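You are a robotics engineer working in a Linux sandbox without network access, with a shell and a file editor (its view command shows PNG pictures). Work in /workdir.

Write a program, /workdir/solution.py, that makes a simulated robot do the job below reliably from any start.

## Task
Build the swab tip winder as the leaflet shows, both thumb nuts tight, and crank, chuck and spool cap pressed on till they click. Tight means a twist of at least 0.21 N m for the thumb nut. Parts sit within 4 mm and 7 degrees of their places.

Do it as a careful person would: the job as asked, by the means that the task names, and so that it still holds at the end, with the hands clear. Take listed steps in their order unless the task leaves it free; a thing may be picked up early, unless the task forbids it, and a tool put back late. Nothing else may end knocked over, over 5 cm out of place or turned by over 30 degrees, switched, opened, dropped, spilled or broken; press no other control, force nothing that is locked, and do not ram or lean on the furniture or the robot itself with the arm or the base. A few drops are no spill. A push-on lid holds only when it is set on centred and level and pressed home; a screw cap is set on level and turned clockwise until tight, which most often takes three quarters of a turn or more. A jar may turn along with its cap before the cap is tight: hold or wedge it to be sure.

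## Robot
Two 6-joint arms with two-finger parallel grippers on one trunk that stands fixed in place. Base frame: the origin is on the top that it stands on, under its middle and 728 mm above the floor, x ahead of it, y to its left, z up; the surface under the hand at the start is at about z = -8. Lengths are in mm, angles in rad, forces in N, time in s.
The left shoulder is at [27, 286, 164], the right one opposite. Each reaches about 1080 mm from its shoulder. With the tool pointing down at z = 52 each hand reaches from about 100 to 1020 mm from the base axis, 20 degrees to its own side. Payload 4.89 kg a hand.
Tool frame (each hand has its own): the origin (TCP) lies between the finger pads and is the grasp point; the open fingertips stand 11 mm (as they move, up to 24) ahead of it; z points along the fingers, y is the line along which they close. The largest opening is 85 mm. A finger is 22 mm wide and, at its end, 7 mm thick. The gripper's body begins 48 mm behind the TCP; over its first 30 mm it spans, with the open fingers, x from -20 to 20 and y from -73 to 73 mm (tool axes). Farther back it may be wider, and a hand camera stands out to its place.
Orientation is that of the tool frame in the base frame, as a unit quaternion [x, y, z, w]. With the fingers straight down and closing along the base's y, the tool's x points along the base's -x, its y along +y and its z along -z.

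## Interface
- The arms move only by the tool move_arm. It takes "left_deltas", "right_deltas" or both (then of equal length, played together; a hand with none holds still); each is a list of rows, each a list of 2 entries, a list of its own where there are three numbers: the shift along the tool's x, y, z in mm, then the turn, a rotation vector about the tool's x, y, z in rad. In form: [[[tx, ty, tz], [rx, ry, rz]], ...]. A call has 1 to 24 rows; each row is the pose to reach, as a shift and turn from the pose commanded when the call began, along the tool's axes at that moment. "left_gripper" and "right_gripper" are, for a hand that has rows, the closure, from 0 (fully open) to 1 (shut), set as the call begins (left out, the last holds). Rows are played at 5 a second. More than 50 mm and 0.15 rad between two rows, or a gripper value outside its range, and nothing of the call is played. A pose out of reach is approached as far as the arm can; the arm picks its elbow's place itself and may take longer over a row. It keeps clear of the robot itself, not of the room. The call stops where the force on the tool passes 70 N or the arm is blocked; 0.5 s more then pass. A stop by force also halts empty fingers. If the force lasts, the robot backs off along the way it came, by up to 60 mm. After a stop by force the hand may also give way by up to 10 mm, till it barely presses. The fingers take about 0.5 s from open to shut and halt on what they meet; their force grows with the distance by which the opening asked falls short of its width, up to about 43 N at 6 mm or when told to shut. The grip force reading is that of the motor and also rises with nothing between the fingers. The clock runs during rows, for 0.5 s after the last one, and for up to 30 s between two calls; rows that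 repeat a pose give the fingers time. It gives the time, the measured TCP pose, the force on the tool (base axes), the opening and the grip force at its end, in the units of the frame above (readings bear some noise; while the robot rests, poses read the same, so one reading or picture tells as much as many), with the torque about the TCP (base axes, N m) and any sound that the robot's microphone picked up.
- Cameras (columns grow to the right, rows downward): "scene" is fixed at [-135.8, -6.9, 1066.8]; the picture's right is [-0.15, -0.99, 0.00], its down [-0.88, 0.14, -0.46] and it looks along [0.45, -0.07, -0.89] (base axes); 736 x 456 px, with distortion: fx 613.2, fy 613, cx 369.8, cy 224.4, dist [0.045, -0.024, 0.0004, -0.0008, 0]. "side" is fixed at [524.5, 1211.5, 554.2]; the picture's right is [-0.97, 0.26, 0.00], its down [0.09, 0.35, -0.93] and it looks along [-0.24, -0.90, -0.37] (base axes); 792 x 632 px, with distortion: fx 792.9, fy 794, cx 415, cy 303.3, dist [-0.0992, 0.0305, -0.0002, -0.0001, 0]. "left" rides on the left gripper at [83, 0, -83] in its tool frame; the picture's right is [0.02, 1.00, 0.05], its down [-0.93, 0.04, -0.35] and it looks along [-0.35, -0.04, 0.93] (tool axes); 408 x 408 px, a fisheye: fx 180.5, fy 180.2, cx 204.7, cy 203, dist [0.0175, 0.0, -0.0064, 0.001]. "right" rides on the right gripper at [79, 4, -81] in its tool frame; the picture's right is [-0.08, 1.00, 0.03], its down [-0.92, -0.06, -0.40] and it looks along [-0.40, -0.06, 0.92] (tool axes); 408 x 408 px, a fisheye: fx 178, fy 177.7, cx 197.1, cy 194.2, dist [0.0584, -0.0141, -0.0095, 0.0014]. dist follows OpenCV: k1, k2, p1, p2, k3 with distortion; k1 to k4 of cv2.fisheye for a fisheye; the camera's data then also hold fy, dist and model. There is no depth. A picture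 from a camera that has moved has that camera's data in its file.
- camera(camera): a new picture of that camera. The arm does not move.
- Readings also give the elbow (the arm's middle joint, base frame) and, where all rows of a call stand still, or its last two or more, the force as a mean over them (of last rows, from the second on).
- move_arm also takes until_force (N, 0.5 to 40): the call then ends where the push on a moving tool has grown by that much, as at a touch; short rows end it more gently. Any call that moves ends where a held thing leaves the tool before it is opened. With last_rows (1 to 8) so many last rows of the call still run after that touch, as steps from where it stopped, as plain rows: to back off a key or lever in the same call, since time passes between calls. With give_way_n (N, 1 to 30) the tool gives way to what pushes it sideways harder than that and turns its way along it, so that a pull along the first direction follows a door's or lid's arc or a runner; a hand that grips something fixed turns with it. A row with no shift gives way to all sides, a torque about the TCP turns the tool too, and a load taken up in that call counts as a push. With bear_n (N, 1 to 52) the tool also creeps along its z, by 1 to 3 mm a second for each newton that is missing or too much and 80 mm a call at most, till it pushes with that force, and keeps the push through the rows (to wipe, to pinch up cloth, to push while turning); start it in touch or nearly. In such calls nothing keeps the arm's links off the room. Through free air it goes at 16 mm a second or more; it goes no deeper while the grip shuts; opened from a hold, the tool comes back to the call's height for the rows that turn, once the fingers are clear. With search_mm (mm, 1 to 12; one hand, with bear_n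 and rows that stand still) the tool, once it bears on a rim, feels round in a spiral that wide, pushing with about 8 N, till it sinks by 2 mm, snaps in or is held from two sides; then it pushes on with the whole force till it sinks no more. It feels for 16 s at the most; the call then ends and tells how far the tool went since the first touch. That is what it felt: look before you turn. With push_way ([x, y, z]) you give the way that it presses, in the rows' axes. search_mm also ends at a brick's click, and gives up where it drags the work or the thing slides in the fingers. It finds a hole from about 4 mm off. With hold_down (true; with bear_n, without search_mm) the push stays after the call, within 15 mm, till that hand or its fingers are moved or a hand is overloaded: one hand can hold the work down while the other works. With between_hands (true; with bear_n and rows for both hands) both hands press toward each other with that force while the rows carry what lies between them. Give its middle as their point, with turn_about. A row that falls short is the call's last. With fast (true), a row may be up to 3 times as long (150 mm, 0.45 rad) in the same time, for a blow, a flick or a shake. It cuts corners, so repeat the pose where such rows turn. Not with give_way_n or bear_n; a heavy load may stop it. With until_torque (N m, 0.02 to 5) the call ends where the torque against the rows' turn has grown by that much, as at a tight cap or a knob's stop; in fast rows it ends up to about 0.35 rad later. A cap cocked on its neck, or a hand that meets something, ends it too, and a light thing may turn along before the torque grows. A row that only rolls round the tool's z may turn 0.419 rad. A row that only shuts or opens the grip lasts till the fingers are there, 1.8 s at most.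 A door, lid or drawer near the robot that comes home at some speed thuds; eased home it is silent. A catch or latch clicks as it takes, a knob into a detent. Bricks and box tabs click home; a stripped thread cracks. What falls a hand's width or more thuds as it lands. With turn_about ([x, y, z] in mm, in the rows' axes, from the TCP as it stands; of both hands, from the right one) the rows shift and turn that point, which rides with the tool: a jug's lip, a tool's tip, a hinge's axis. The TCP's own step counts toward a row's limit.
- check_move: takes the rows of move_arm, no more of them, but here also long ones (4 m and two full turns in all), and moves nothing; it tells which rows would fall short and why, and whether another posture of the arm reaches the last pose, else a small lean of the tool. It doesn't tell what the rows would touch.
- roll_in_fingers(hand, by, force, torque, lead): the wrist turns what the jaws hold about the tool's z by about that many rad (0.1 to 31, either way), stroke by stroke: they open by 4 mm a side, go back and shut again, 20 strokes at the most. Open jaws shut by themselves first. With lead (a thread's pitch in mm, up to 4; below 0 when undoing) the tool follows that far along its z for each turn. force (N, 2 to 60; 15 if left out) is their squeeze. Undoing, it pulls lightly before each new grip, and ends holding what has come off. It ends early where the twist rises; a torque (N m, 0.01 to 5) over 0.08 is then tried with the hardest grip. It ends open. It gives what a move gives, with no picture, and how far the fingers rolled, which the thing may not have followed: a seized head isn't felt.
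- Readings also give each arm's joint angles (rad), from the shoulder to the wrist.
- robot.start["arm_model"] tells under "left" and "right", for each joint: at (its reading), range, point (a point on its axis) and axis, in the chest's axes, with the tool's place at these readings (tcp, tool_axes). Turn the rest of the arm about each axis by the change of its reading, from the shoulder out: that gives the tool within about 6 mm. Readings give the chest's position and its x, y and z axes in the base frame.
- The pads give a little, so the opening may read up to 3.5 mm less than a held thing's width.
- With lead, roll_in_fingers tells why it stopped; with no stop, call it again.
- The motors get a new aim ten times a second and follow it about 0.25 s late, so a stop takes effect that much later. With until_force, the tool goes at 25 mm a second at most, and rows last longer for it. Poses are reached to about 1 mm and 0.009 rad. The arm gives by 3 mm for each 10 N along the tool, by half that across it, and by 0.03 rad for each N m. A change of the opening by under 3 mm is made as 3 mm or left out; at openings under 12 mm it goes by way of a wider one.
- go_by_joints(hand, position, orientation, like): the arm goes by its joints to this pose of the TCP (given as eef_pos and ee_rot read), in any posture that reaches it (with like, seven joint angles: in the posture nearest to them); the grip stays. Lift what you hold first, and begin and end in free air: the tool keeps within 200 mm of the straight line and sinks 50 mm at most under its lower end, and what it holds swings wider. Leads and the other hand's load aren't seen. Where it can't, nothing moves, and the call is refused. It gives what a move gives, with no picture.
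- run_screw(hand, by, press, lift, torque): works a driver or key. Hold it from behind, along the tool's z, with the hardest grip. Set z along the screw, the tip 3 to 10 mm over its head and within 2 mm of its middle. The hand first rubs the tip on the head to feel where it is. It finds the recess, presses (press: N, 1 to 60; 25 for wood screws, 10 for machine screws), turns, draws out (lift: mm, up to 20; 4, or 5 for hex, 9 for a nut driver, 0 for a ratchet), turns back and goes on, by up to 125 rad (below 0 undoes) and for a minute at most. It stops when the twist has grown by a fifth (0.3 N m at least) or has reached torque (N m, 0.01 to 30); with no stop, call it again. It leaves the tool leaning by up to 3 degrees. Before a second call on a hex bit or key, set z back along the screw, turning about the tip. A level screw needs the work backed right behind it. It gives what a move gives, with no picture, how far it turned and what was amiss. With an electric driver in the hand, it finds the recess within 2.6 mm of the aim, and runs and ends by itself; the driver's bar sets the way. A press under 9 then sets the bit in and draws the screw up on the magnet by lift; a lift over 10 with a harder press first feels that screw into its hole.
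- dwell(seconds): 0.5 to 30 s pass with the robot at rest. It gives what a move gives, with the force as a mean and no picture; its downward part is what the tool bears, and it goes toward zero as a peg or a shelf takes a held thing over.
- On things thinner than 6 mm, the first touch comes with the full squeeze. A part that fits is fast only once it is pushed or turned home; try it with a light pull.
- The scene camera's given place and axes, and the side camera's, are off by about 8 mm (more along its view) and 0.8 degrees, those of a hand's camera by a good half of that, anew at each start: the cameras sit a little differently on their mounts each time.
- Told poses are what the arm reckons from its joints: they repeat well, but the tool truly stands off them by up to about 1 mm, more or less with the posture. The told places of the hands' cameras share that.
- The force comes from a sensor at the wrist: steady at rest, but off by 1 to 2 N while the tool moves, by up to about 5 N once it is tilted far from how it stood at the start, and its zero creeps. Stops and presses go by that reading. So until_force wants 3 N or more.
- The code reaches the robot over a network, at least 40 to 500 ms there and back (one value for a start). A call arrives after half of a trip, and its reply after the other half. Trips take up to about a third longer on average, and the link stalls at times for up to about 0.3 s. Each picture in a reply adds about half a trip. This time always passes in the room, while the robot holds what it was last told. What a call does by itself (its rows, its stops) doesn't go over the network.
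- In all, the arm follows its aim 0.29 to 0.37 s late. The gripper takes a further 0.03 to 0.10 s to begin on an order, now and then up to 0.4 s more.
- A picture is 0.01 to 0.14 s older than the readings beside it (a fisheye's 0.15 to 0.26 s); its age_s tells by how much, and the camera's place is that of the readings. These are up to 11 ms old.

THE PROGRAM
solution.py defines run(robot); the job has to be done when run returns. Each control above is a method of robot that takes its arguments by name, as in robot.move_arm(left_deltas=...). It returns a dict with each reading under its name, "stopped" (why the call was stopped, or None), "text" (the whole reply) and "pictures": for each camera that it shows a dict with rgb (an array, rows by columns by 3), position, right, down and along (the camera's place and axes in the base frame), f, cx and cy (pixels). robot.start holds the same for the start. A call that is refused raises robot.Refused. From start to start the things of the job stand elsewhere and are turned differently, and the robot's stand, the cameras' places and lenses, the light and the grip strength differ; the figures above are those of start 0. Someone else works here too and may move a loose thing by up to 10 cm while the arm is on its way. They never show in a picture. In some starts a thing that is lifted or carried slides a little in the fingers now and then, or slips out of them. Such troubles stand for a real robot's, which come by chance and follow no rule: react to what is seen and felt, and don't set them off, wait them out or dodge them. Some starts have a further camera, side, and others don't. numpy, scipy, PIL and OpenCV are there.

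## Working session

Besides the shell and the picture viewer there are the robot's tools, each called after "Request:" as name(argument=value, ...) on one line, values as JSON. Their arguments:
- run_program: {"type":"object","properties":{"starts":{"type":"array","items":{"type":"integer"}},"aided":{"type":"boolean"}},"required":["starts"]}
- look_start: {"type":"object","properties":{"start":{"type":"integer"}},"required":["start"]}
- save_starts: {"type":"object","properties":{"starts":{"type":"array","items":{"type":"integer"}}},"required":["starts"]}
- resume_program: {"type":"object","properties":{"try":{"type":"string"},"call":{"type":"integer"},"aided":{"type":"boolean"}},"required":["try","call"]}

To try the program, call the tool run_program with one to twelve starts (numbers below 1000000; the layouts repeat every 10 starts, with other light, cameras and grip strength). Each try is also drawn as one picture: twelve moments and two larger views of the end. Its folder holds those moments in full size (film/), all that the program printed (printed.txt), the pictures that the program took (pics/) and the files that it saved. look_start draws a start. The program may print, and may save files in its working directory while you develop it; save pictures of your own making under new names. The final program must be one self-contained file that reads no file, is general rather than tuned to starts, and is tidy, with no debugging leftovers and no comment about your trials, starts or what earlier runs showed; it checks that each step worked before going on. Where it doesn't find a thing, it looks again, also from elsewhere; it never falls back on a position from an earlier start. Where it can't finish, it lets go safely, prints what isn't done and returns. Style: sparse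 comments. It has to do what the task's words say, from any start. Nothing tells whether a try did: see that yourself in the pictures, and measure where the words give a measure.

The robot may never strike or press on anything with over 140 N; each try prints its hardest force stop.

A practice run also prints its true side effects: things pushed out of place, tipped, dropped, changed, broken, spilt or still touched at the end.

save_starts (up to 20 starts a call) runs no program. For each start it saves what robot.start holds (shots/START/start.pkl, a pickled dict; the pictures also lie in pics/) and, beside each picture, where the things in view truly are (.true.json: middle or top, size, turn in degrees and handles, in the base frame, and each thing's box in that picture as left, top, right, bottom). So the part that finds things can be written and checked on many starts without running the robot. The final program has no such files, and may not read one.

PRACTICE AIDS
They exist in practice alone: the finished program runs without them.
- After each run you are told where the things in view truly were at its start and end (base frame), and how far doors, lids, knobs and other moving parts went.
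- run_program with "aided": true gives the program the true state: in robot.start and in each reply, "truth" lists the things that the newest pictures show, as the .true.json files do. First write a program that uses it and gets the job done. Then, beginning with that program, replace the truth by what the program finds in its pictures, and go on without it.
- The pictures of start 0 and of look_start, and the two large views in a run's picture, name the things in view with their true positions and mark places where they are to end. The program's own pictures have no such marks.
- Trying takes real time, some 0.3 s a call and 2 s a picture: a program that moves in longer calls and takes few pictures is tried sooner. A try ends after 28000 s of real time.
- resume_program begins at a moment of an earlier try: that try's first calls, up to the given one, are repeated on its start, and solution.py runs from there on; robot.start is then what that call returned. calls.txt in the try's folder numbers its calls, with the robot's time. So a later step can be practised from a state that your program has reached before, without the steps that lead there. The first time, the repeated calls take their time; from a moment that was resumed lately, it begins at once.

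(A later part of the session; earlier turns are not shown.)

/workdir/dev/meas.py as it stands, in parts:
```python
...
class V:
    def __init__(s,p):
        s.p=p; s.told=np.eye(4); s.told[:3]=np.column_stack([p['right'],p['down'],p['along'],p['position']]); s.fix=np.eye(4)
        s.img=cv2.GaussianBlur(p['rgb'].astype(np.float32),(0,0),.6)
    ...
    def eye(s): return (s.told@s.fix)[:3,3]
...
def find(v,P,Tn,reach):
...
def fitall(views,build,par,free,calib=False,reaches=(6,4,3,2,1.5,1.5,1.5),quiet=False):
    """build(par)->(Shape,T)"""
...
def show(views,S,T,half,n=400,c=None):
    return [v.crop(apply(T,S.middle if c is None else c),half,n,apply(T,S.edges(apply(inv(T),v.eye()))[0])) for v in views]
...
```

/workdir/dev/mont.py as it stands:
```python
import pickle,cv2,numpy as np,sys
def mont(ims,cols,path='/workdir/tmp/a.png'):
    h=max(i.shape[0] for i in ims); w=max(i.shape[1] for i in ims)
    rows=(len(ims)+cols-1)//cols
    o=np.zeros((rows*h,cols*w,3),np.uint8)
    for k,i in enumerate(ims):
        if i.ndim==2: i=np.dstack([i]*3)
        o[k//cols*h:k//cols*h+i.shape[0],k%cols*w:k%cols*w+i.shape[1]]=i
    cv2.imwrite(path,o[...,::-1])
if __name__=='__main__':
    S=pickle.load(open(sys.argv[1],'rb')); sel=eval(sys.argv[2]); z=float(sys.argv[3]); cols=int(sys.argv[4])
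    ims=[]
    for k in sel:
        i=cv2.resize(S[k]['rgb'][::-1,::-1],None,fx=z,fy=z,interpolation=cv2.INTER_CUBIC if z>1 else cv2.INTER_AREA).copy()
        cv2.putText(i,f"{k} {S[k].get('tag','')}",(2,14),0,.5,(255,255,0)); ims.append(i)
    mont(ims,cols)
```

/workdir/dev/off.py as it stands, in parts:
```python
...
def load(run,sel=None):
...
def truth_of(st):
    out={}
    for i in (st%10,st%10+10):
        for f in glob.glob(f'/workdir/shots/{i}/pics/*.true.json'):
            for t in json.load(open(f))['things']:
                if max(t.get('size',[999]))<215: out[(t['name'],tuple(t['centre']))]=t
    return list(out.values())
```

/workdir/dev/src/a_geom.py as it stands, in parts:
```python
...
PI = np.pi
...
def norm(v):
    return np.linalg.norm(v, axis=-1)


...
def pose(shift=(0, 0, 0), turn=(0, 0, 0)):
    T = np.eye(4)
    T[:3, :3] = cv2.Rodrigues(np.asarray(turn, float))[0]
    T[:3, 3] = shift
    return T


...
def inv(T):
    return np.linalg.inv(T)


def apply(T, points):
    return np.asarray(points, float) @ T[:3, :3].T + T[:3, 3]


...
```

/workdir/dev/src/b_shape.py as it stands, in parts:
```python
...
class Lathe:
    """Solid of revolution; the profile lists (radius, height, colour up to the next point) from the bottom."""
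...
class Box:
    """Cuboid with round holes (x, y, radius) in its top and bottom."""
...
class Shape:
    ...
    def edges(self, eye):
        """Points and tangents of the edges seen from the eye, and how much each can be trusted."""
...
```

View /workdir/tmp/a.png

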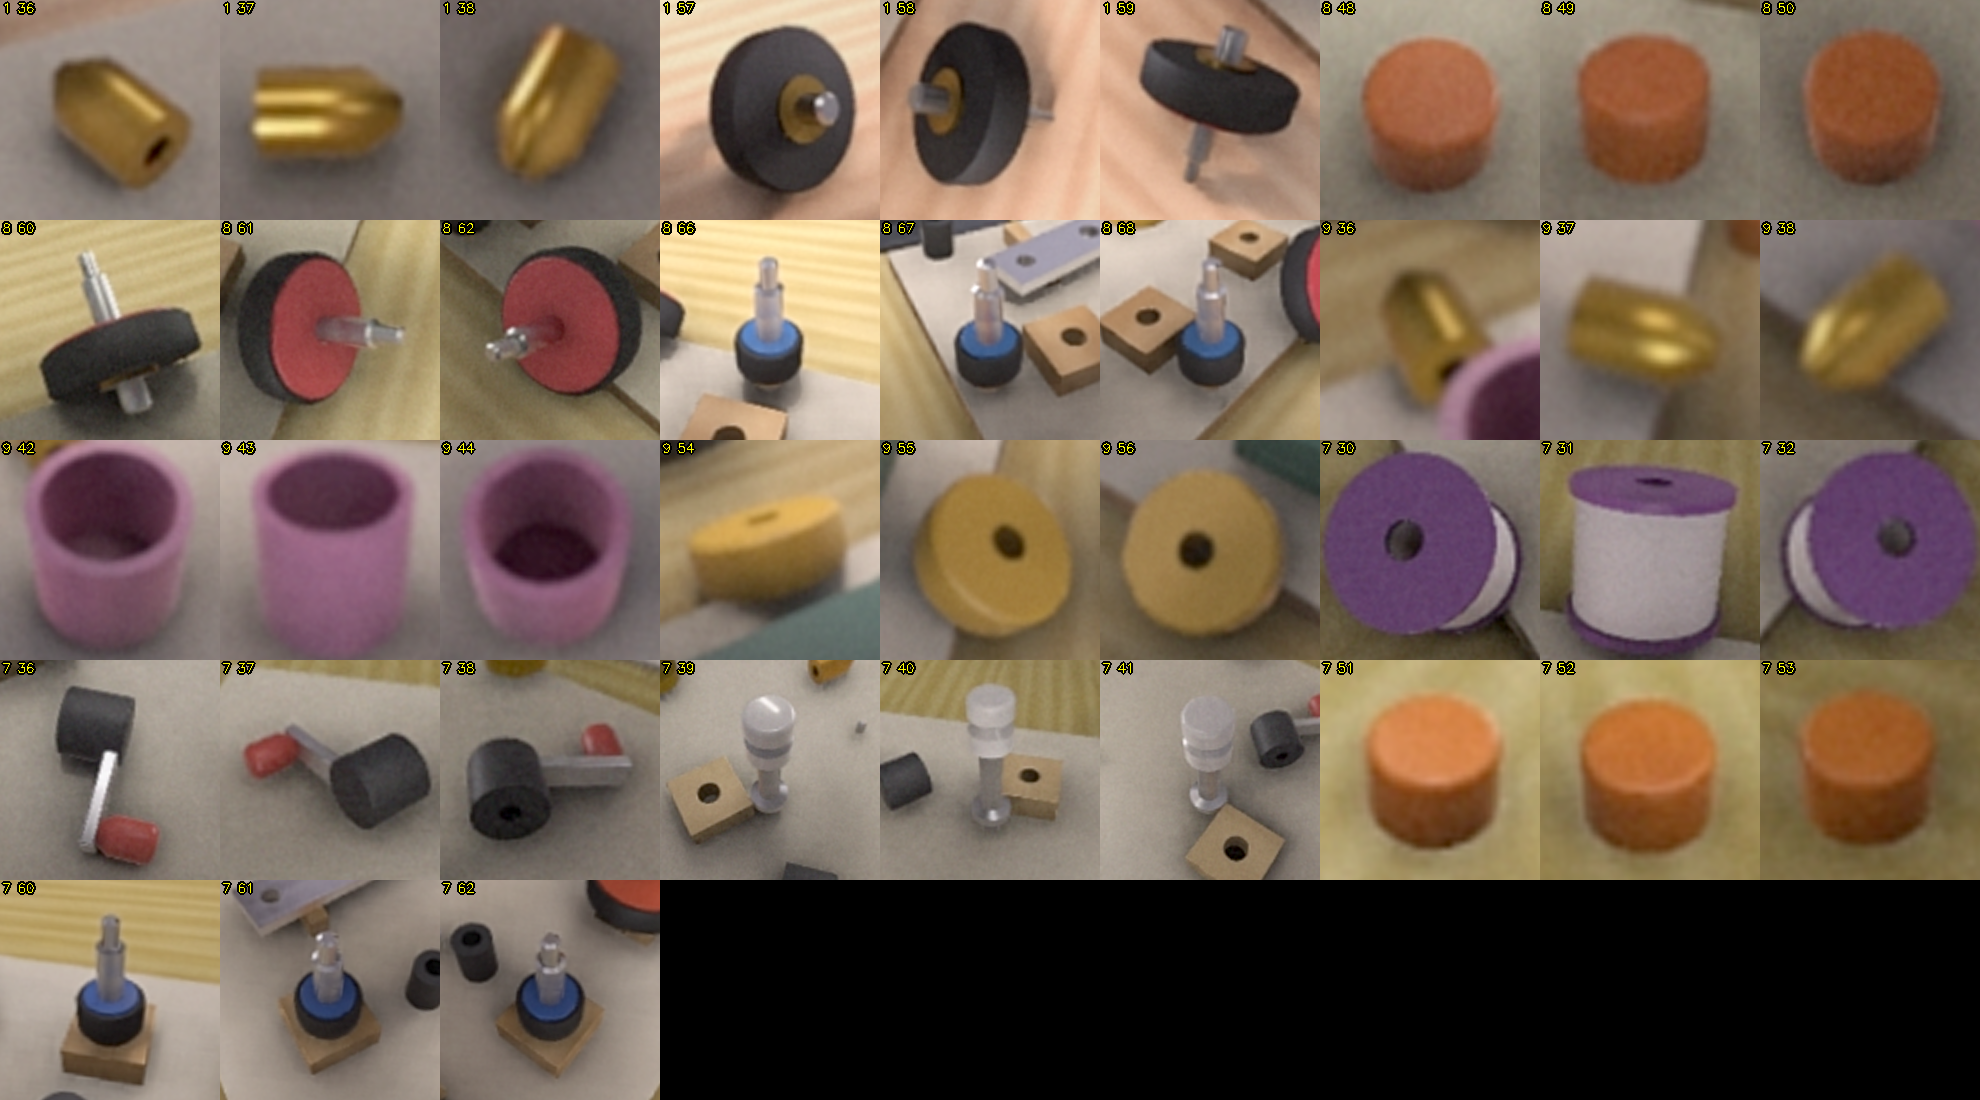

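```bash
cd /workdir/dev; cat > m2.py <<'E'
from meas import *
from off import truth_of
SC={1:.9375,7:.971,8:.979,9:.971}
def get(st,name,k=0):
    S=pickle.load(open(f'../runs/008_start{st}/shots.pkl','rb'))
    t=[t for t in truth_of(st) if name in t['name']][k]
    vs=[]
    for s in S:
        if s['tag'].split(' ',1)[1]==t['name'] and norm(s['position']-t['centre'])<230:
            v=V(s); v.fix=s['fix']; vs.append(v)
    return vs,t
L=lambda *p,at=(0,0):Lathe([(a,b,'x') for a,b in p],at)
def wheel(p): return [L((0,0),(p['ar'],0),(p['ar'],p['w0']),(p['wr'],p['w0']),(p['wr'],p['t0']),(p['R'],p['t0']),(p['R'],p['t1']),(p['dr'],p['t1']),(p['dr']-.5,p['t1']+.8),(p['ar'],p['t1']+.8),(p['ar'],p['sh']),(p['tr'],p['sh']),(p['tr'],p['H']),(0,p['H']))]
def tube(p): return [L((0,0),(p['hr'],0),(p['R'],0),(p['R'],p['H']),(p['hr'],p['H']),(0,p['H']))]
M={'red':(wheel,dict(ar=4.8,w0=14,wr=11,t0=16,R=28,t1=29,dr=26,sh=49,tr=3.3,H=61),61,[1,8,9]),
'blue':(wheel,dict(ar=4.8,w0=14,wr=11,t0=16,R=13,t1=29,dr=11,sh=49,tr=3.3,H=61),61,[8,7]),
'idler':(tube,dict(hr=5.3,R=21.5,H=16),16,[9,7]),
'sleeve':(tube,dict(hr=4.7,R=8.8,H=22),22,[7,1]),
'nut':(tube,dict(hr=4.2,R=14.6,H=14),14,[7,9]),
'cup':(tube,dict(hr=15,R=18,H=36),36,[9]),
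'cap':(lambda p:[L((0,0),(p['R'],0),(p['R'],p['H']),(0,p['H']))],dict(R=11,H=15),15,[8,7]),
'chuck':(lambda p:[L((0,0),(p['hr'],0),(p['R'],0),(p['R'],p['c']),(p['tr'],p['H']),(0,p['H']))],dict(hr=3.5,R=9,c=20,tr=3.5,H=28),28,[1,9]),
'cotton':(lambda p:[L((0,0),(p['hr'],0),(p['R'],0),(p['R'],p['f0']),(p['cr'],p['f0']),(p['cr'],p['f1']),(p['R'],p['f1']),(p['R'],p['H']),(p['hr'],p['H']),(0,p['H']))],dict(hr=5.5,R=23,f0=3,cr=21,f1=39,H=42),42,[7,1]),
'post':(lambda p:[L((0,0),(4.8,0),(4.8,p['c0']),(p['cr'],p['c0']),(p['cr'],p['c1']),(p['sr'],p['c1']),(p['sr'],p['h0']),(p['R'],p['h0']),(p['R'],p['H']),(0,p['H']))],dict(c0=12,cr=8,c1=14,sr=4.8,h0=50,R=9,H=73),73,[7,1,9]),
'crank':(lambda p:[L((0,0),(3.5,0),(p['R'],0),(p['R'],p['h']),(0,p['h'])),Box((10,-p['ay'],p['a0']),(p['ax'],p['ay'],p['a1']),'x'),L((0,p['a1']),(4.5,p['a1']),(p['kr'],p['a1']+4),(p['kr'],p['H']-2),(5,p['H']),(0,p['H']),at=(p['kx'],0))],dict(R=12,h=22,ay=6,a0=17,a1=21,ax=42,kr=7,kx=36,H=39),39,[7,1,9]),
'bridge':(lambda p:[Box((-p['a'],-p['b'],0),(p['a'],p['b'],6),'x',[(p['x0'],0,p['r0']),(p['x1'],0,p['r1']),(p['x2'],0,p['r1']),(p['x3'],0,p['r0'])])],dict(a=104,b=14,x0=-90,x1=-40,x2=45,x3=90,r0=4.8,r1=5.4),6,[7,1,9])}
ims=[]
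for n,(f,p0,H,sts) in M.items():
    for st in sts:
        vs,t=get(st,n); s=SC[st]; best=None
        sh=Shape(*f(p0),pitch=30)
        for az in (np.arange(0,6.28,.1) if t['tilt'] else [0]):
          for flip in ((0,PI) if n=='crank' else (0,)):
            R=pose(turn=(0,0,az))@pose(turn=(np.radians(t['tilt']),0,0))@pose(turn=(0,0,flip+(-.14 if flip==0 else .14)*(n=='crank')+(np.radians(t['yaw']) if n=='bridge' else 0)))
            T=pose(t['centre'])@R@np.diag([s,s,s,1])@pose(-sh.middle); sc=0
            for v in vs:
                P,Tn,tr=sh.edges(apply(inv(T),v.eye())); sc+=(find(v,apply(T,P),Tn@T[:3,:3].T,2)[2]*tr).sum()/tr.sum()
            if best is None or sc>best[0]: best=sc,R
        def build(p): return Shape(*f(p),pitch=30),pose((p['x'],p['y'],p['z']),np.array([p['rx'],p['ry'],p['rz']])/30)@best[1]@np.diag([s,s,s,1])@pose(-sh.middle)
        p=dict(p0,rx=0,ry=0,rz=0,**dict(zip('xyz',t['centre'])))
        ps=['x','y']+(['z','rx','ry','rz'] if t['tilt'] or n=='bridge' else [])
        fitall(vs,build,p,ps,reaches=(4,3),quiet=True)
        S_,T=fitall(vs,build,p,ps+list(p0),reaches=(3,2,2,1.5),quiet=True)
        print(n,st,{k:round(float(p[k]),1) for k in p0},(np.array([p[k] for k in 'xyz'])-t['centre']).round(1))
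        ims+=show(vs[:2],S_,T,max(t['size'])*.55+6,200)
mont(ims,10)
E
python3 m2.py
```

```text
red 1 {'ar': 4.8, 'w0': 12.7, 'wr': 10.9, 't0': 16.1, 'R': 27.6, 't1': 27.7, 'dr': 27.3, 'sh': 47.8, 'tr': 2.5, 'H': 62.9} [1.7 0.6 1.5]
red 8 {'ar': 5.0, 'w0': 15.3, 'wr': 10.4, 't0': 16.5, 'R': 28.1, 't1': 29.2, 'dr': 26.4, 'sh': 49.3, 'tr': 3.1, 'H': 62.3} [ 2.5  0.6 -1.3]
red 9 {'ar': 5.0, 'w0': 14.0, 'wr': 11.0, 't0': 14.4, 'R': 27.8, 't1': 25.2, 'dr': 28.0, 'sh': 49.4, 'tr': 2.9, 'H': 60.5} [-0.8  0.6  0. ]
blue 8 {'ar': 4.8, 'w0': 15.2, 'wr': 12.8, 't0': 13.8, 'R': 12.8, 't1': 25.2, 'dr': 12.8, 'sh': 49.2, 'tr': 3.1, 'H': 59.7} [-0.5 -0.5  0. ]
blue 7 {'ar': 5.0, 'w0': 14.1, 'wr': 12.7, 't0': 14.2, 'R': 12.8, 't1': 25.7, 'dr': 12.7, 'sh': 49.7, 'tr': 3.1, 'H': 60.1} [-0.4  0.2  0. ]
idler 9 {'hr': 4.8, 'R': 21.2, 'H': 14.2} [-2.   0.   0.5]
idler 7 {'hr': 5.2, 'R': 20.9, 'H': 16.3} [-0.   0.2  0. ]
sleeve 7 {'hr': 4.3, 'R': 8.9, 'H': 22.3} [ 0.2 -0.   0. ]
sleeve 1 {'hr': 4.0, 'R': 8.7, 'H': 20.9} [0.2 0.2 0. ]
nut 7 {'hr': 4.0, 'R': 14.7, 'H': 14.5} [-0.5  0.3  0. ]
nut 9 {'hr': 3.7, 'R': 14.8, 'H': 13.2} [-1.1  0.9  0. ]
cup 9 {'hr': 14.7, 'R': 18.1, 'H': 35.5} [-0.8 -0.   0. ]
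cap 8 {'R': 10.9, 'H': 14.4} [ 1.  -0.1  0. ]
cap 7 {'R': 10.9, 'H': 14.0} [0.3 0.7 0. ]
chuck 1 {'hr': 3.1, 'R': 8.9, 'c': 20.1, 'tr': 2.9, 'H': 28.0} [-0.1 -0.2 -0.4]
chuck 9 {'hr': 0.0, 'R': 8.6, 'c': 19.7, 'tr': 4.0, 'H': 27.3} [-1.4  0.5 -0.4]
cotton 7 {'hr': 5.4, 'R': 24.0, 'f0': -0.1, 'cr': 22.2, 'f1': 35.3, 'H': 37.1} [ 1.1 -2.3  3.5]
cotton 1 {'hr': 5.6, 'R': 23.9, 'f0': 4.0, 'cr': 22.1, 'f1': 39.3, 'H': 42.2} [-0.1  0.6  0. ]
post 7 {'c0': 15.0, 'cr': 9.0, 'c1': 14.6, 'sr': 4.9, 'h0': 51.0, 'R': 9.2, 'H': 71.7} [-0.6  0.1  0. ]
post 1 {'c0': 15.9, 'cr': 9.0, 'c1': 15.3, 'sr': 4.9, 'h0': 51.3, 'R': 9.0, 'H': 72.1} [ 0.4 -0.1  0. ]
post 9 {'c0': 16.0, 'cr': 9.1, 'c1': 14.6, 'sr': 4.7, 'h0': 50.4, 'R': 9.1, 'H': 71.4} [-0.8  0.2  0. ]
crank 7 {'R': 11.8, 'h': 21.7, 'ay': 5.0, 'a0': 16.8, 'a1': 20.5, 'ax': 41.7, 'kr': 6.2, 'kx': 36.2, 'H': 38.5} [ 0.4 -0.1 -0.1]
crank 1 {'R': 11.7, 'h': 21.4, 'ay': 4.5, 'a0': 15.9, 'a1': 20.6, 'ax': 41.8, 'kr': 6.1, 'kx': 36.0, 'H': 38.3} [ 0.2 -0.1  0.3]
crank 9 {'R': 11.9, 'h': 21.9, 'ay': 5.2, 'a0': 16.1, 'a1': 20.4, 'ax': 41.7, 'kr': 6.3, 'kx': 36.5, 'H': 38.7} [ 0.  -0.1 -0.3]
bridge 7 {'a': 103.8, 'b': 14.1, 'x0': -89.9, 'x1': -40.3, 'x2': 44.4, 'x3': 89.9, 'r0': 4.6, 'r1': 5.8} [-0.6  0.3 -0. ]
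bridge 1 {'a': 104.4, 'b': 14.0, 'x0': -90.9, 'x1': -40.5, 'x2': 45.1, 'x3': 90.3, 'r0': 4.5, 'r1': 5.5} [-0.5  0.1 -0.2]
bridge 9 {'a': 105.2, 'b': 14.2, 'x0': -91.7, 'x1': -40.6, 'x2': 45.4, 'x3': 91.1, 'r0': 4.6, 'r1': 5.9} [0.1 0.4 0.1]/workdir/dev/meas.py:48: RuntimeWarning: invalid value encountered in scalar divide
  per=[round(float(np.sqrt((np.minimum(x*x,1)*w).sum()/w.sum())),2) for x,w in zip(r,W)]
```

View /workdir/tmp/a.png

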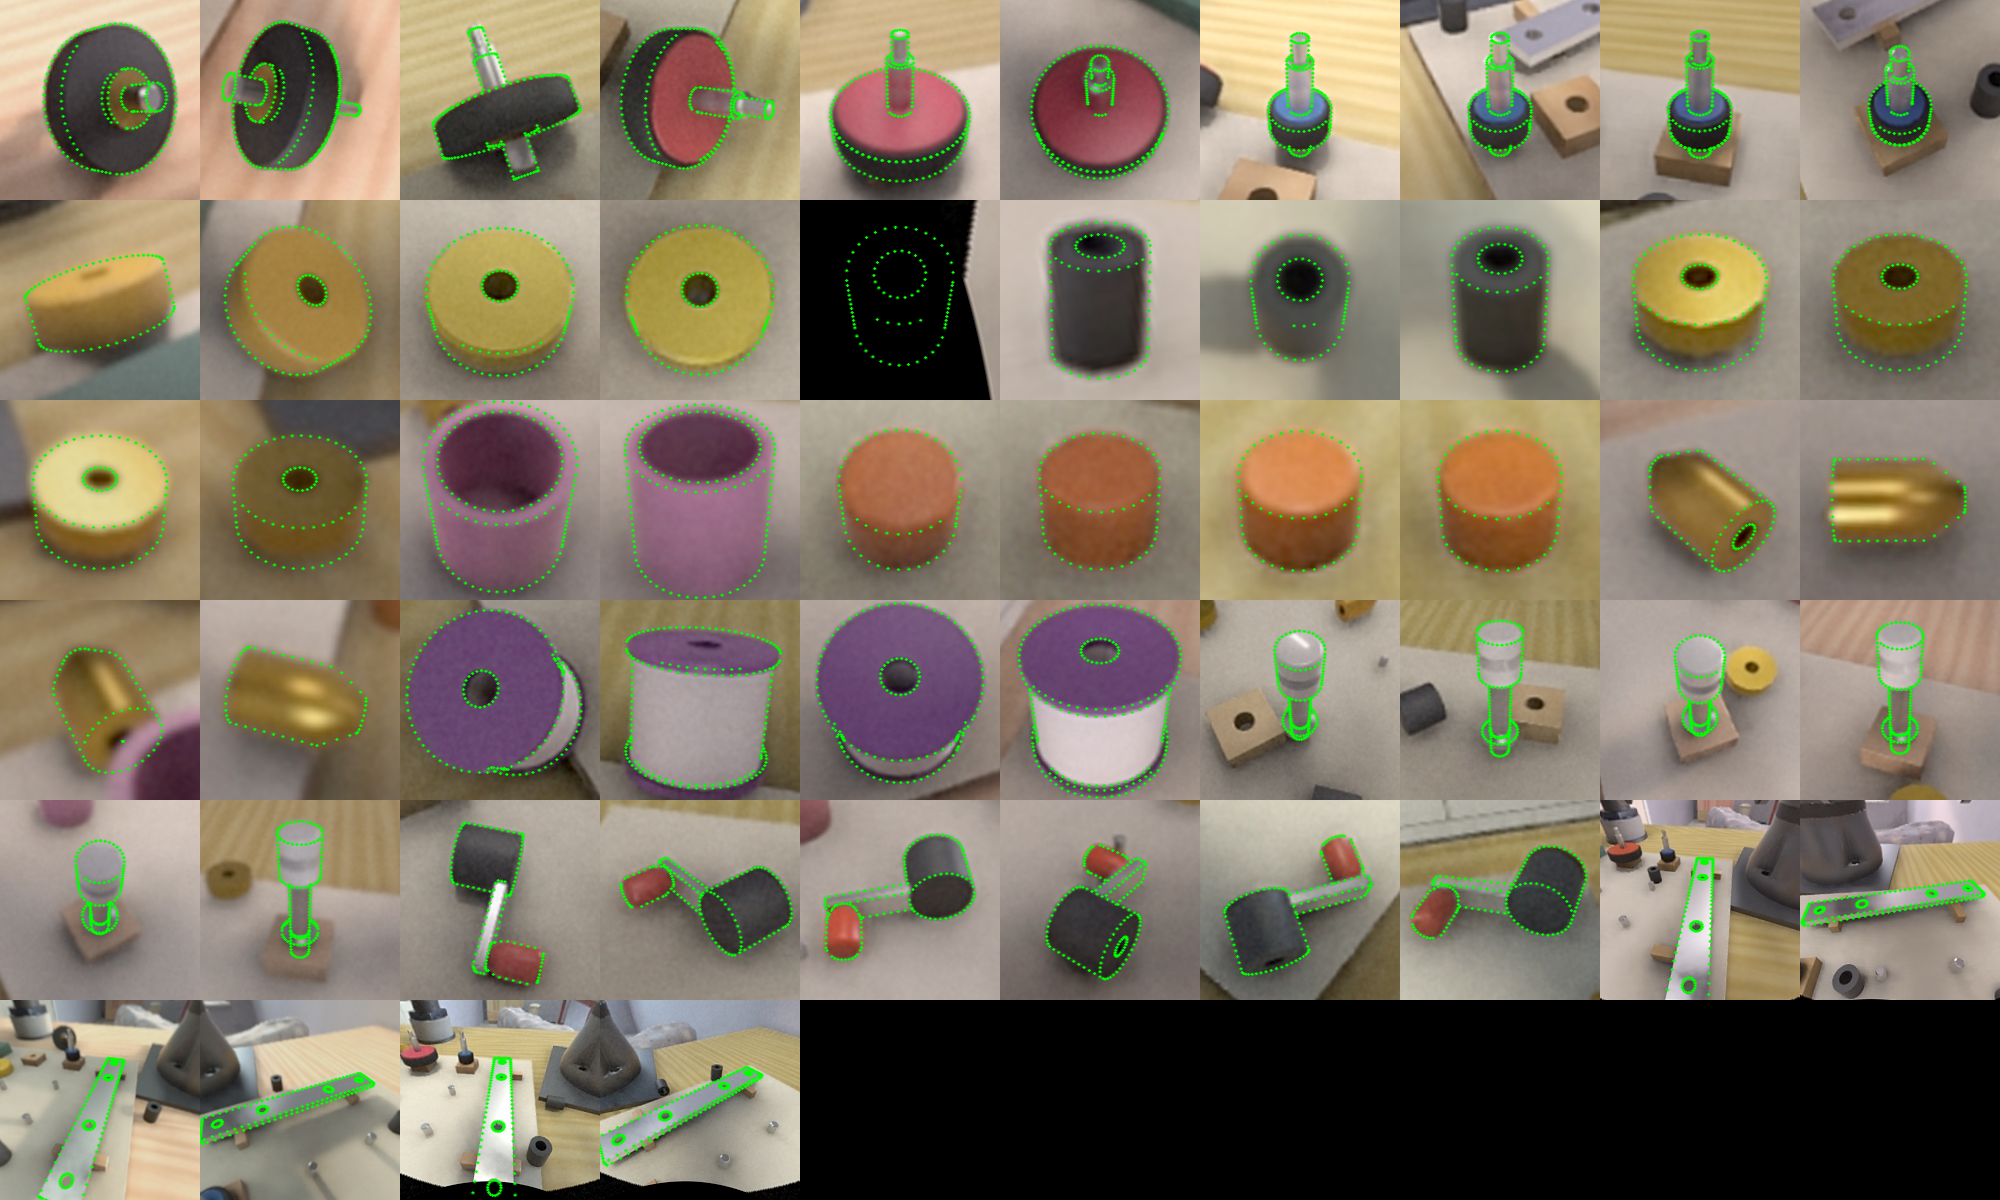

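```bash
cd /workdir; ls; ls dev dev/src; wc -l dev/src/*.py dev/*.py; cat dev/src/a_geom.py dev/src/b_shape.py dev/src/c_kit.py
```

```text
dev
pics
runs
shots
solution.py
start0
tmp
dev:
crop.py
dbg.py
e1.py
e2.py
e3.py
e4.py
e5.py
fix2r.pkl
lib0.py
m1.py
m2.py
meas.py
mont.py
off.py
src
sub.py
t1.py
t2.py
t3.py
t4.py
t5.py
t6.py

dev/src:
a_geom.py
b_shape.py
c_kit.py
d_view.py
e_rig.py
f_bench.py
  147 dev/src/a_geom.py
  114 dev/src/b_shape.py
   12 dev/src/c_kit.py
  139 dev/src/d_view.py
  237 dev/src/e_rig.py
   89 dev/src/f_bench.py
   20 dev/crop.py
   20 dev/dbg.py
   21 dev/e1.py
   35 dev/e2.py
   21 dev/e3.py
   34 dev/e4.py
   43 dev/e5.py
   30 dev/lib0.py
   13 dev/m1.py
   46 dev/m2.py
   64 dev/meas.py
   16 dev/mont.py
   46 dev/off.py
    2 dev/sub.py
   15 dev/t1.py
   27 dev/t2.py
   10 dev/t3.py
   41 dev/t4.py
    8 dev/t5.py
    9 dev/t6.py
 1259 total
"""Builds the swab tip winder with two arms and their hand cameras. Lengths are in mm, angles in rad."""
import itertools
from functools import lru_cache

import cv2
import numpy as np
from scipy import ndimage
from scipy.spatial.distance import cdist
from scipy.spatial.transform import Rotation

PI = np.pi
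EX, EY, EZ = np.eye(3)
HANDS = ("left", "right")
OTHER = {"left": "right", "right": "left"}


class Failed(Exception):
    """A step did not work out."""


# ---------------------------------------------------------------- geometry

def unit(v):
    v = np.asarray(v, float)
    return v / np.maximum(np.linalg.norm(v, axis=-1, keepdims=True), 1e-9)


def norm(v):
    return np.linalg.norm(v, axis=-1)


def wrap(angle):
    return (angle + PI) % (2 * PI) - PI


def pose(shift=(0, 0, 0), turn=(0, 0, 0)):
    T = np.eye(4)
    T[:3, :3] = cv2.Rodrigues(np.asarray(turn, float))[0]
    T[:3, 3] = shift
    return T


def frame(origin, x, z):
    z = unit(z)
    y = unit(np.cross(z, x))
    T = np.eye(4)
    T[:3] = np.column_stack([np.cross(y, z), y, z, origin])
    return T


def inv(T):
    return np.linalg.inv(T)


def apply(T, points):
    return np.asarray(points, float) @ T[:3, :3].T + T[:3, 3]


def rotvec(T):
    return Rotation.from_matrix(T[:3, :3]).as_rotvec()


def raised(T, dz):
    return pose((0, 0, dz)) @ T


def turned(T, turn, about):
    return pose(about, turn) @ pose(-np.asarray(about)) @ T


def heading(v):
    return np.arctan2(v[1], v[0])


def level(yaw):
    return np.array([np.cos(yaw), np.sin(yaw), 0.0])


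def angle(a, b):
    return np.arccos(np.clip(unit(a) @ unit(b), -1, 1))


def downward(point, yaw, lean=0.0):
    """Tool pose with the camera behind the point as seen along yaw; lean swings the fingers forward."""
    return frame(point, -level(yaw), -EZ) @ pose(turn=(0, -lean, 0))


def between(A, B, step=45.0, turn=0.13):
    D = inv(A) @ B
    w = rotvec(D)
    n = int(max(1, np.ceil(norm(D[:3, 3]) / step), np.ceil(norm(w) / turn)))
    return [A @ pose(D[:3, 3] * k / n, w * k / n) for k in range(1, n + 1)]


# ---------------------------------------------------------------- arm kinematics

MIRROR = {"left": np.array([1.0, -1, 1]), "right": np.ones(3)}
ARM_ROOT = np.array([60.0, -420, 164])
JOINT_LOW = np.array([-2.9, -1.6, 0.12, -1.1, 0.3, -2.98])
JOINT_HIGH = np.array([2.9, 1.9, 2.82, 4.7, 2.85, 2.98])


def chain(q):
    """Joint centres and axes of the right arm for rows of joint angles."""
    q = np.atleast_2d(q)
    q0, q1, q2, q3, q4, q5 = q.T[:, :, None]
    ahead = np.cos(q0) * EX + np.sin(q0) * EY
    side = np.cos(q0) * EY - np.sin(q0) * EX
    elbow = ARM_ROOT + 425 * (np.sin(q1) * ahead + np.cos(q1) * EZ)
    wrist = elbow + 392 * (np.sin(q1 + q2) * ahead + np.cos(q1 + q2) * EZ)
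    pitch = q1 + q2 - q3
    out = np.cos(pitch) * ahead - np.sin(pitch) * EZ
    z = np.cos(q4) * side - np.sin(q4) * (np.cos(pitch) * EZ + np.sin(pitch) * ahead)
    x = -np.cos(q5) * out - np.sin(q5) * np.cross(z, out)
    return side, elbow, wrist, out, x, z, wrist + 134 * side + 100 * out + 242 * z


def tool_pose(hand, q):
    x, z, tcp = (v[0] * MIRROR[hand] for v in chain(q)[4:])
    return frame(tcp, x, z)


def joints_for(hand, T):
    """Elbow-up joint angles for a tool pose, or None."""
    x, z, tcp = (T[:3, k] * MIRROR[hand] for k in (0, 2, 3))
    r = tcp - 242 * z - ARM_ROOT
    if np.hypot(r[0], r[1]) < 150:
        return None
    q0 = heading(r) - np.arcsin(134 / np.hypot(r[0], r[1]))
    ahead, side = level(q0), level(q0 + PI / 2)
    pitch = np.arctan2(-z @ ahead, -z[2])
    out = np.cos(pitch) * ahead - np.sin(pitch) * EZ
    far, high = (r - 100 * out) @ ahead, r[2] - 100 * out[2]
    bend = (far ** 2 + high ** 2 - 425 ** 2 - 392 ** 2) / (2 * 425 * 392)
    if abs(bend) > 1:
        return None
    q2 = np.arccos(bend)
    q1 = np.arctan2(far, high) - np.arctan2(392 * np.sin(q2), 425 + 392 * bend)
    q = np.array([q0, q1, q2, q1 + q2 - pitch, np.arccos(np.clip(z @ side, -1, 1)),
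                  np.arctan2(-x @ np.cross(z, out), -x @ out)])
    return q if np.all((q > JOINT_LOW) & (q < JOINT_HIGH)) else None


def tip_reach(width):
    """How far the fingertips stand ahead of the TCP at an opening."""
    return np.sqrt(57.5 ** 2 - (width / 2 - 5.7) ** 2) - 33.0


# ---------------------------------------------------------------- shapes

def ring(r, z, count):
    a = (np.arange(count) + 0.5) * 2 * PI / count
    radial = np.column_stack([np.cos(a), np.sin(a), 0 * a])
    return r * radial + z * EZ, radial


class Lathe:
    """Solid of revolution; the profile lists (radius, height, colour up to the next point) from the bottom."""

    def __init__(self, profile, at=(0, 0)):
        self.at = np.array([*at, 0.0])
        self.r, self.z = np.array([p[:2] for p in profile], float).T
        self.colours = [p[2] for p in profile[:-1]]
        self.normals = unit(np.column_stack([np.diff(self.z), -np.diff(self.r)]))

    def contains(self, P, skin):
        P = P - self.at
        radius = np.interp(P[..., 2], self.z + 1e-6 * np.arange(len(self.z)), self.r, 0, 0)
        return np.hypot(P[..., 0], P[..., 1]) < radius - skin

    def creases(self):
        for k in range(1, len(self.r) - 1):
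            points, radial = ring(self.r[k], self.z[k], int(14 + 2 * self.r[k]))
            faces = [n[0] * radial + n[1] * EZ for n in self.normals[k - 1:k + 1]]
            yield np.stack([points + self.at, np.cross(EZ, radial), *faces], 1)

    def outline(self, eye):
        eye = eye - self.at
        for k in np.flatnonzero(np.diff(self.z) > 2.5):
            (r0, r1), (z0, z1) = self.r[k:k + 2], self.z[k:k + 2]
            graze = (r0 + (r1 - r0) * (eye[2] - z0) / (z1 - z0)) / (np.hypot(eye[0], eye[1]) + 1e-6)
            for sign in (-1, 1) if abs(graze) < 0.95 else ():
                radial = level(heading(eye) + sign * np.arccos(graze))
                along = (r1 - r0) * radial + (z1 - z0) * EZ
                points = self.at + r0 * radial + z0 * EZ + spread(int((z1 - z0) / 2))[:, None] * along
                yield np.stack([points, 0 * points + unit(along), 0 * points + radial], 1)

    def surface(self, pitch):
        for k, (n, colour) in enumerate(zip(self.normals, self.colours)):
            length = np.hypot(self.r[k + 1] - self.r[k], self.z[k + 1] - self.z[k])
            steps = spread(int(np.ceil(length / pitch)))
            for t in steps:
                r, z = (v[k] + t * (v[k + 1] - v[k]) for v in (self.r, self.z))
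                points, radial = ring(r, z, int(np.ceil(2 * PI * r / pitch)) + 2)
                yield points + self.at, n[0] * radial + n[1] * EZ, 2 * PI * r * length / len(steps) / len(points), colour


class Box:
    """Cuboid with round holes (x, y, radius) in its top and bottom."""

    def __init__(self, low, high, colour, holes=()):
        self.mid, self.half = np.add(high, low) / 2, np.subtract(high, low) / 2
        self.colour, self.holes = colour, holes

    def contains(self, P, skin):
        return np.all(np.abs(P - self.mid) < self.half - skin, axis=-1)

    def creases(self):
        for k, s, t in itertools.product(range(3), (-1, 1), (-1, 1)):
            along, a, b = np.roll(np.eye(3), -k, axis=0)
            steps = 2 * spread(int(2 + min(self.half[k] / 1.5, 30)))[:, None] - 1
            points = self.mid + self.half * (s * a + t * b + steps * along)
            yield np.stack(np.broadcast_arrays(points, along, s * a, t * b), 1)
        for (x, y, r), s in itertools.product(self.holes, (-1, 1)):
            points, radial = ring(r, self.mid[2] + s * self.half[2], int(14 + r))
            yield np.stack(np.broadcast_arrays(points + (x, y, 0), np.cross(EZ, radial), s * EZ, s * EZ), 1)

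    def outline(self, eye):
        return ()

    def surface(self, pitch):
        for k, s in itertools.product(range(3), (-1, 1)):
            n, a, b = np.roll(np.eye(3), -k, axis=0)
            u, v = np.meshgrid(*(2 * spread(int(np.ceil(2 * self.half @ d / pitch))) - 1 for d in (a, b)))
            points = self.mid + self.half * (s * n + u.reshape(-1, 1) * a + v.reshape(-1, 1) * b)
            yield points, 0 * points + s * n, 4 * (self.half @ a) * (self.half @ b) / len(points), self.colour


def spread(count):
    return (np.arange(count) + 0.5) / count


class Shape:
    def __init__(self, *solids, pitch=4.0):
        self.solids = solids
        self.creases = np.concatenate([c for s in solids for c in s.creases()])
        patches = [p for s in solids for p in s.surface(pitch)]
        self.points = np.concatenate([p[0] for p in patches])
        self.normals = np.concatenate([p[1] for p in patches])
        self.areas = np.concatenate([[p[2]] * len(p[0]) for p in patches])
        self.colours = np.concatenate([[p[3]] * len(p[0]) for p in patches])
        self.hull = np.concatenate([self.points, self.creases[:, 0]])
        self.middle = (self.hull.min(0) + self.hull.max(0)) / 2

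    def hidden(self, points, eye):
        rays = points[:, None] + unit(eye - points)[:, None] * np.geomspace(0.8, 70, 28)[:, None]
        return np.any([s.contains(rays, 0.25).any(1) for s in self.solids], axis=0)

    def edges(self, eye):
        """Points and tangents of the edges seen from the eye, and how much each can be trusted."""
        facing = np.einsum("nkj,nj->nk", self.creases[:, 2:], unit(eye - self.creases[:, 0]))
        flat = np.einsum("nj,nj->n", self.creases[:, 2], self.creases[:, 3])
        border = (facing.min(1) < 0) & (facing.max(1) > 0)
        inner = (facing.min(1) > 0.3) * np.select([flat > 0.99, flat < 0.3], [1.0, 0.3])
        lines = [o for s in self.solids for o in s.outline(eye)]
        edges = np.concatenate([self.creases[:, :3]] + lines)
        trust = np.concatenate([border + inner, np.ones(len(edges) - len(border))])
        edges, trust = edges[trust > 0], trust[trust > 0]
        seen = ~self.hidden(edges[:, 0], eye)
        return edges[seen, 0], edges[seen, 1], trust[seen]


# ---------------------------------------------------------------- the kit
# Drawing sizes; the kit's scale is measured. The plate's frame lies in the middle of its top face.

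def pin(r, height, at):
    return Lathe([(0, 0, "steel"), (r, 0, "steel"), (r, height - 1, "steel"), (r - 1, height, "steel"), (0, height)], at)


PLATE = Shape(Box((-120, -65, -22), (120, 65, 0), "green",
                  [(-45, -25, 5.3), (40, -25, 5.3), (25, 36, 5.3), (85, 34, 18.6)]), pitch=2)
POSTS = Shape(pin(4, 46, (-95, -25)), pin(4, 46, (85, -25)), pin(5, 21, (5, -25)), pin(5, 54, (-50, 36)), pitch=2)
BOARD_LOW, BOARD_HIGH = np.array([-385.0, -95, -34]), np.array([395.0, 185, -22])
```

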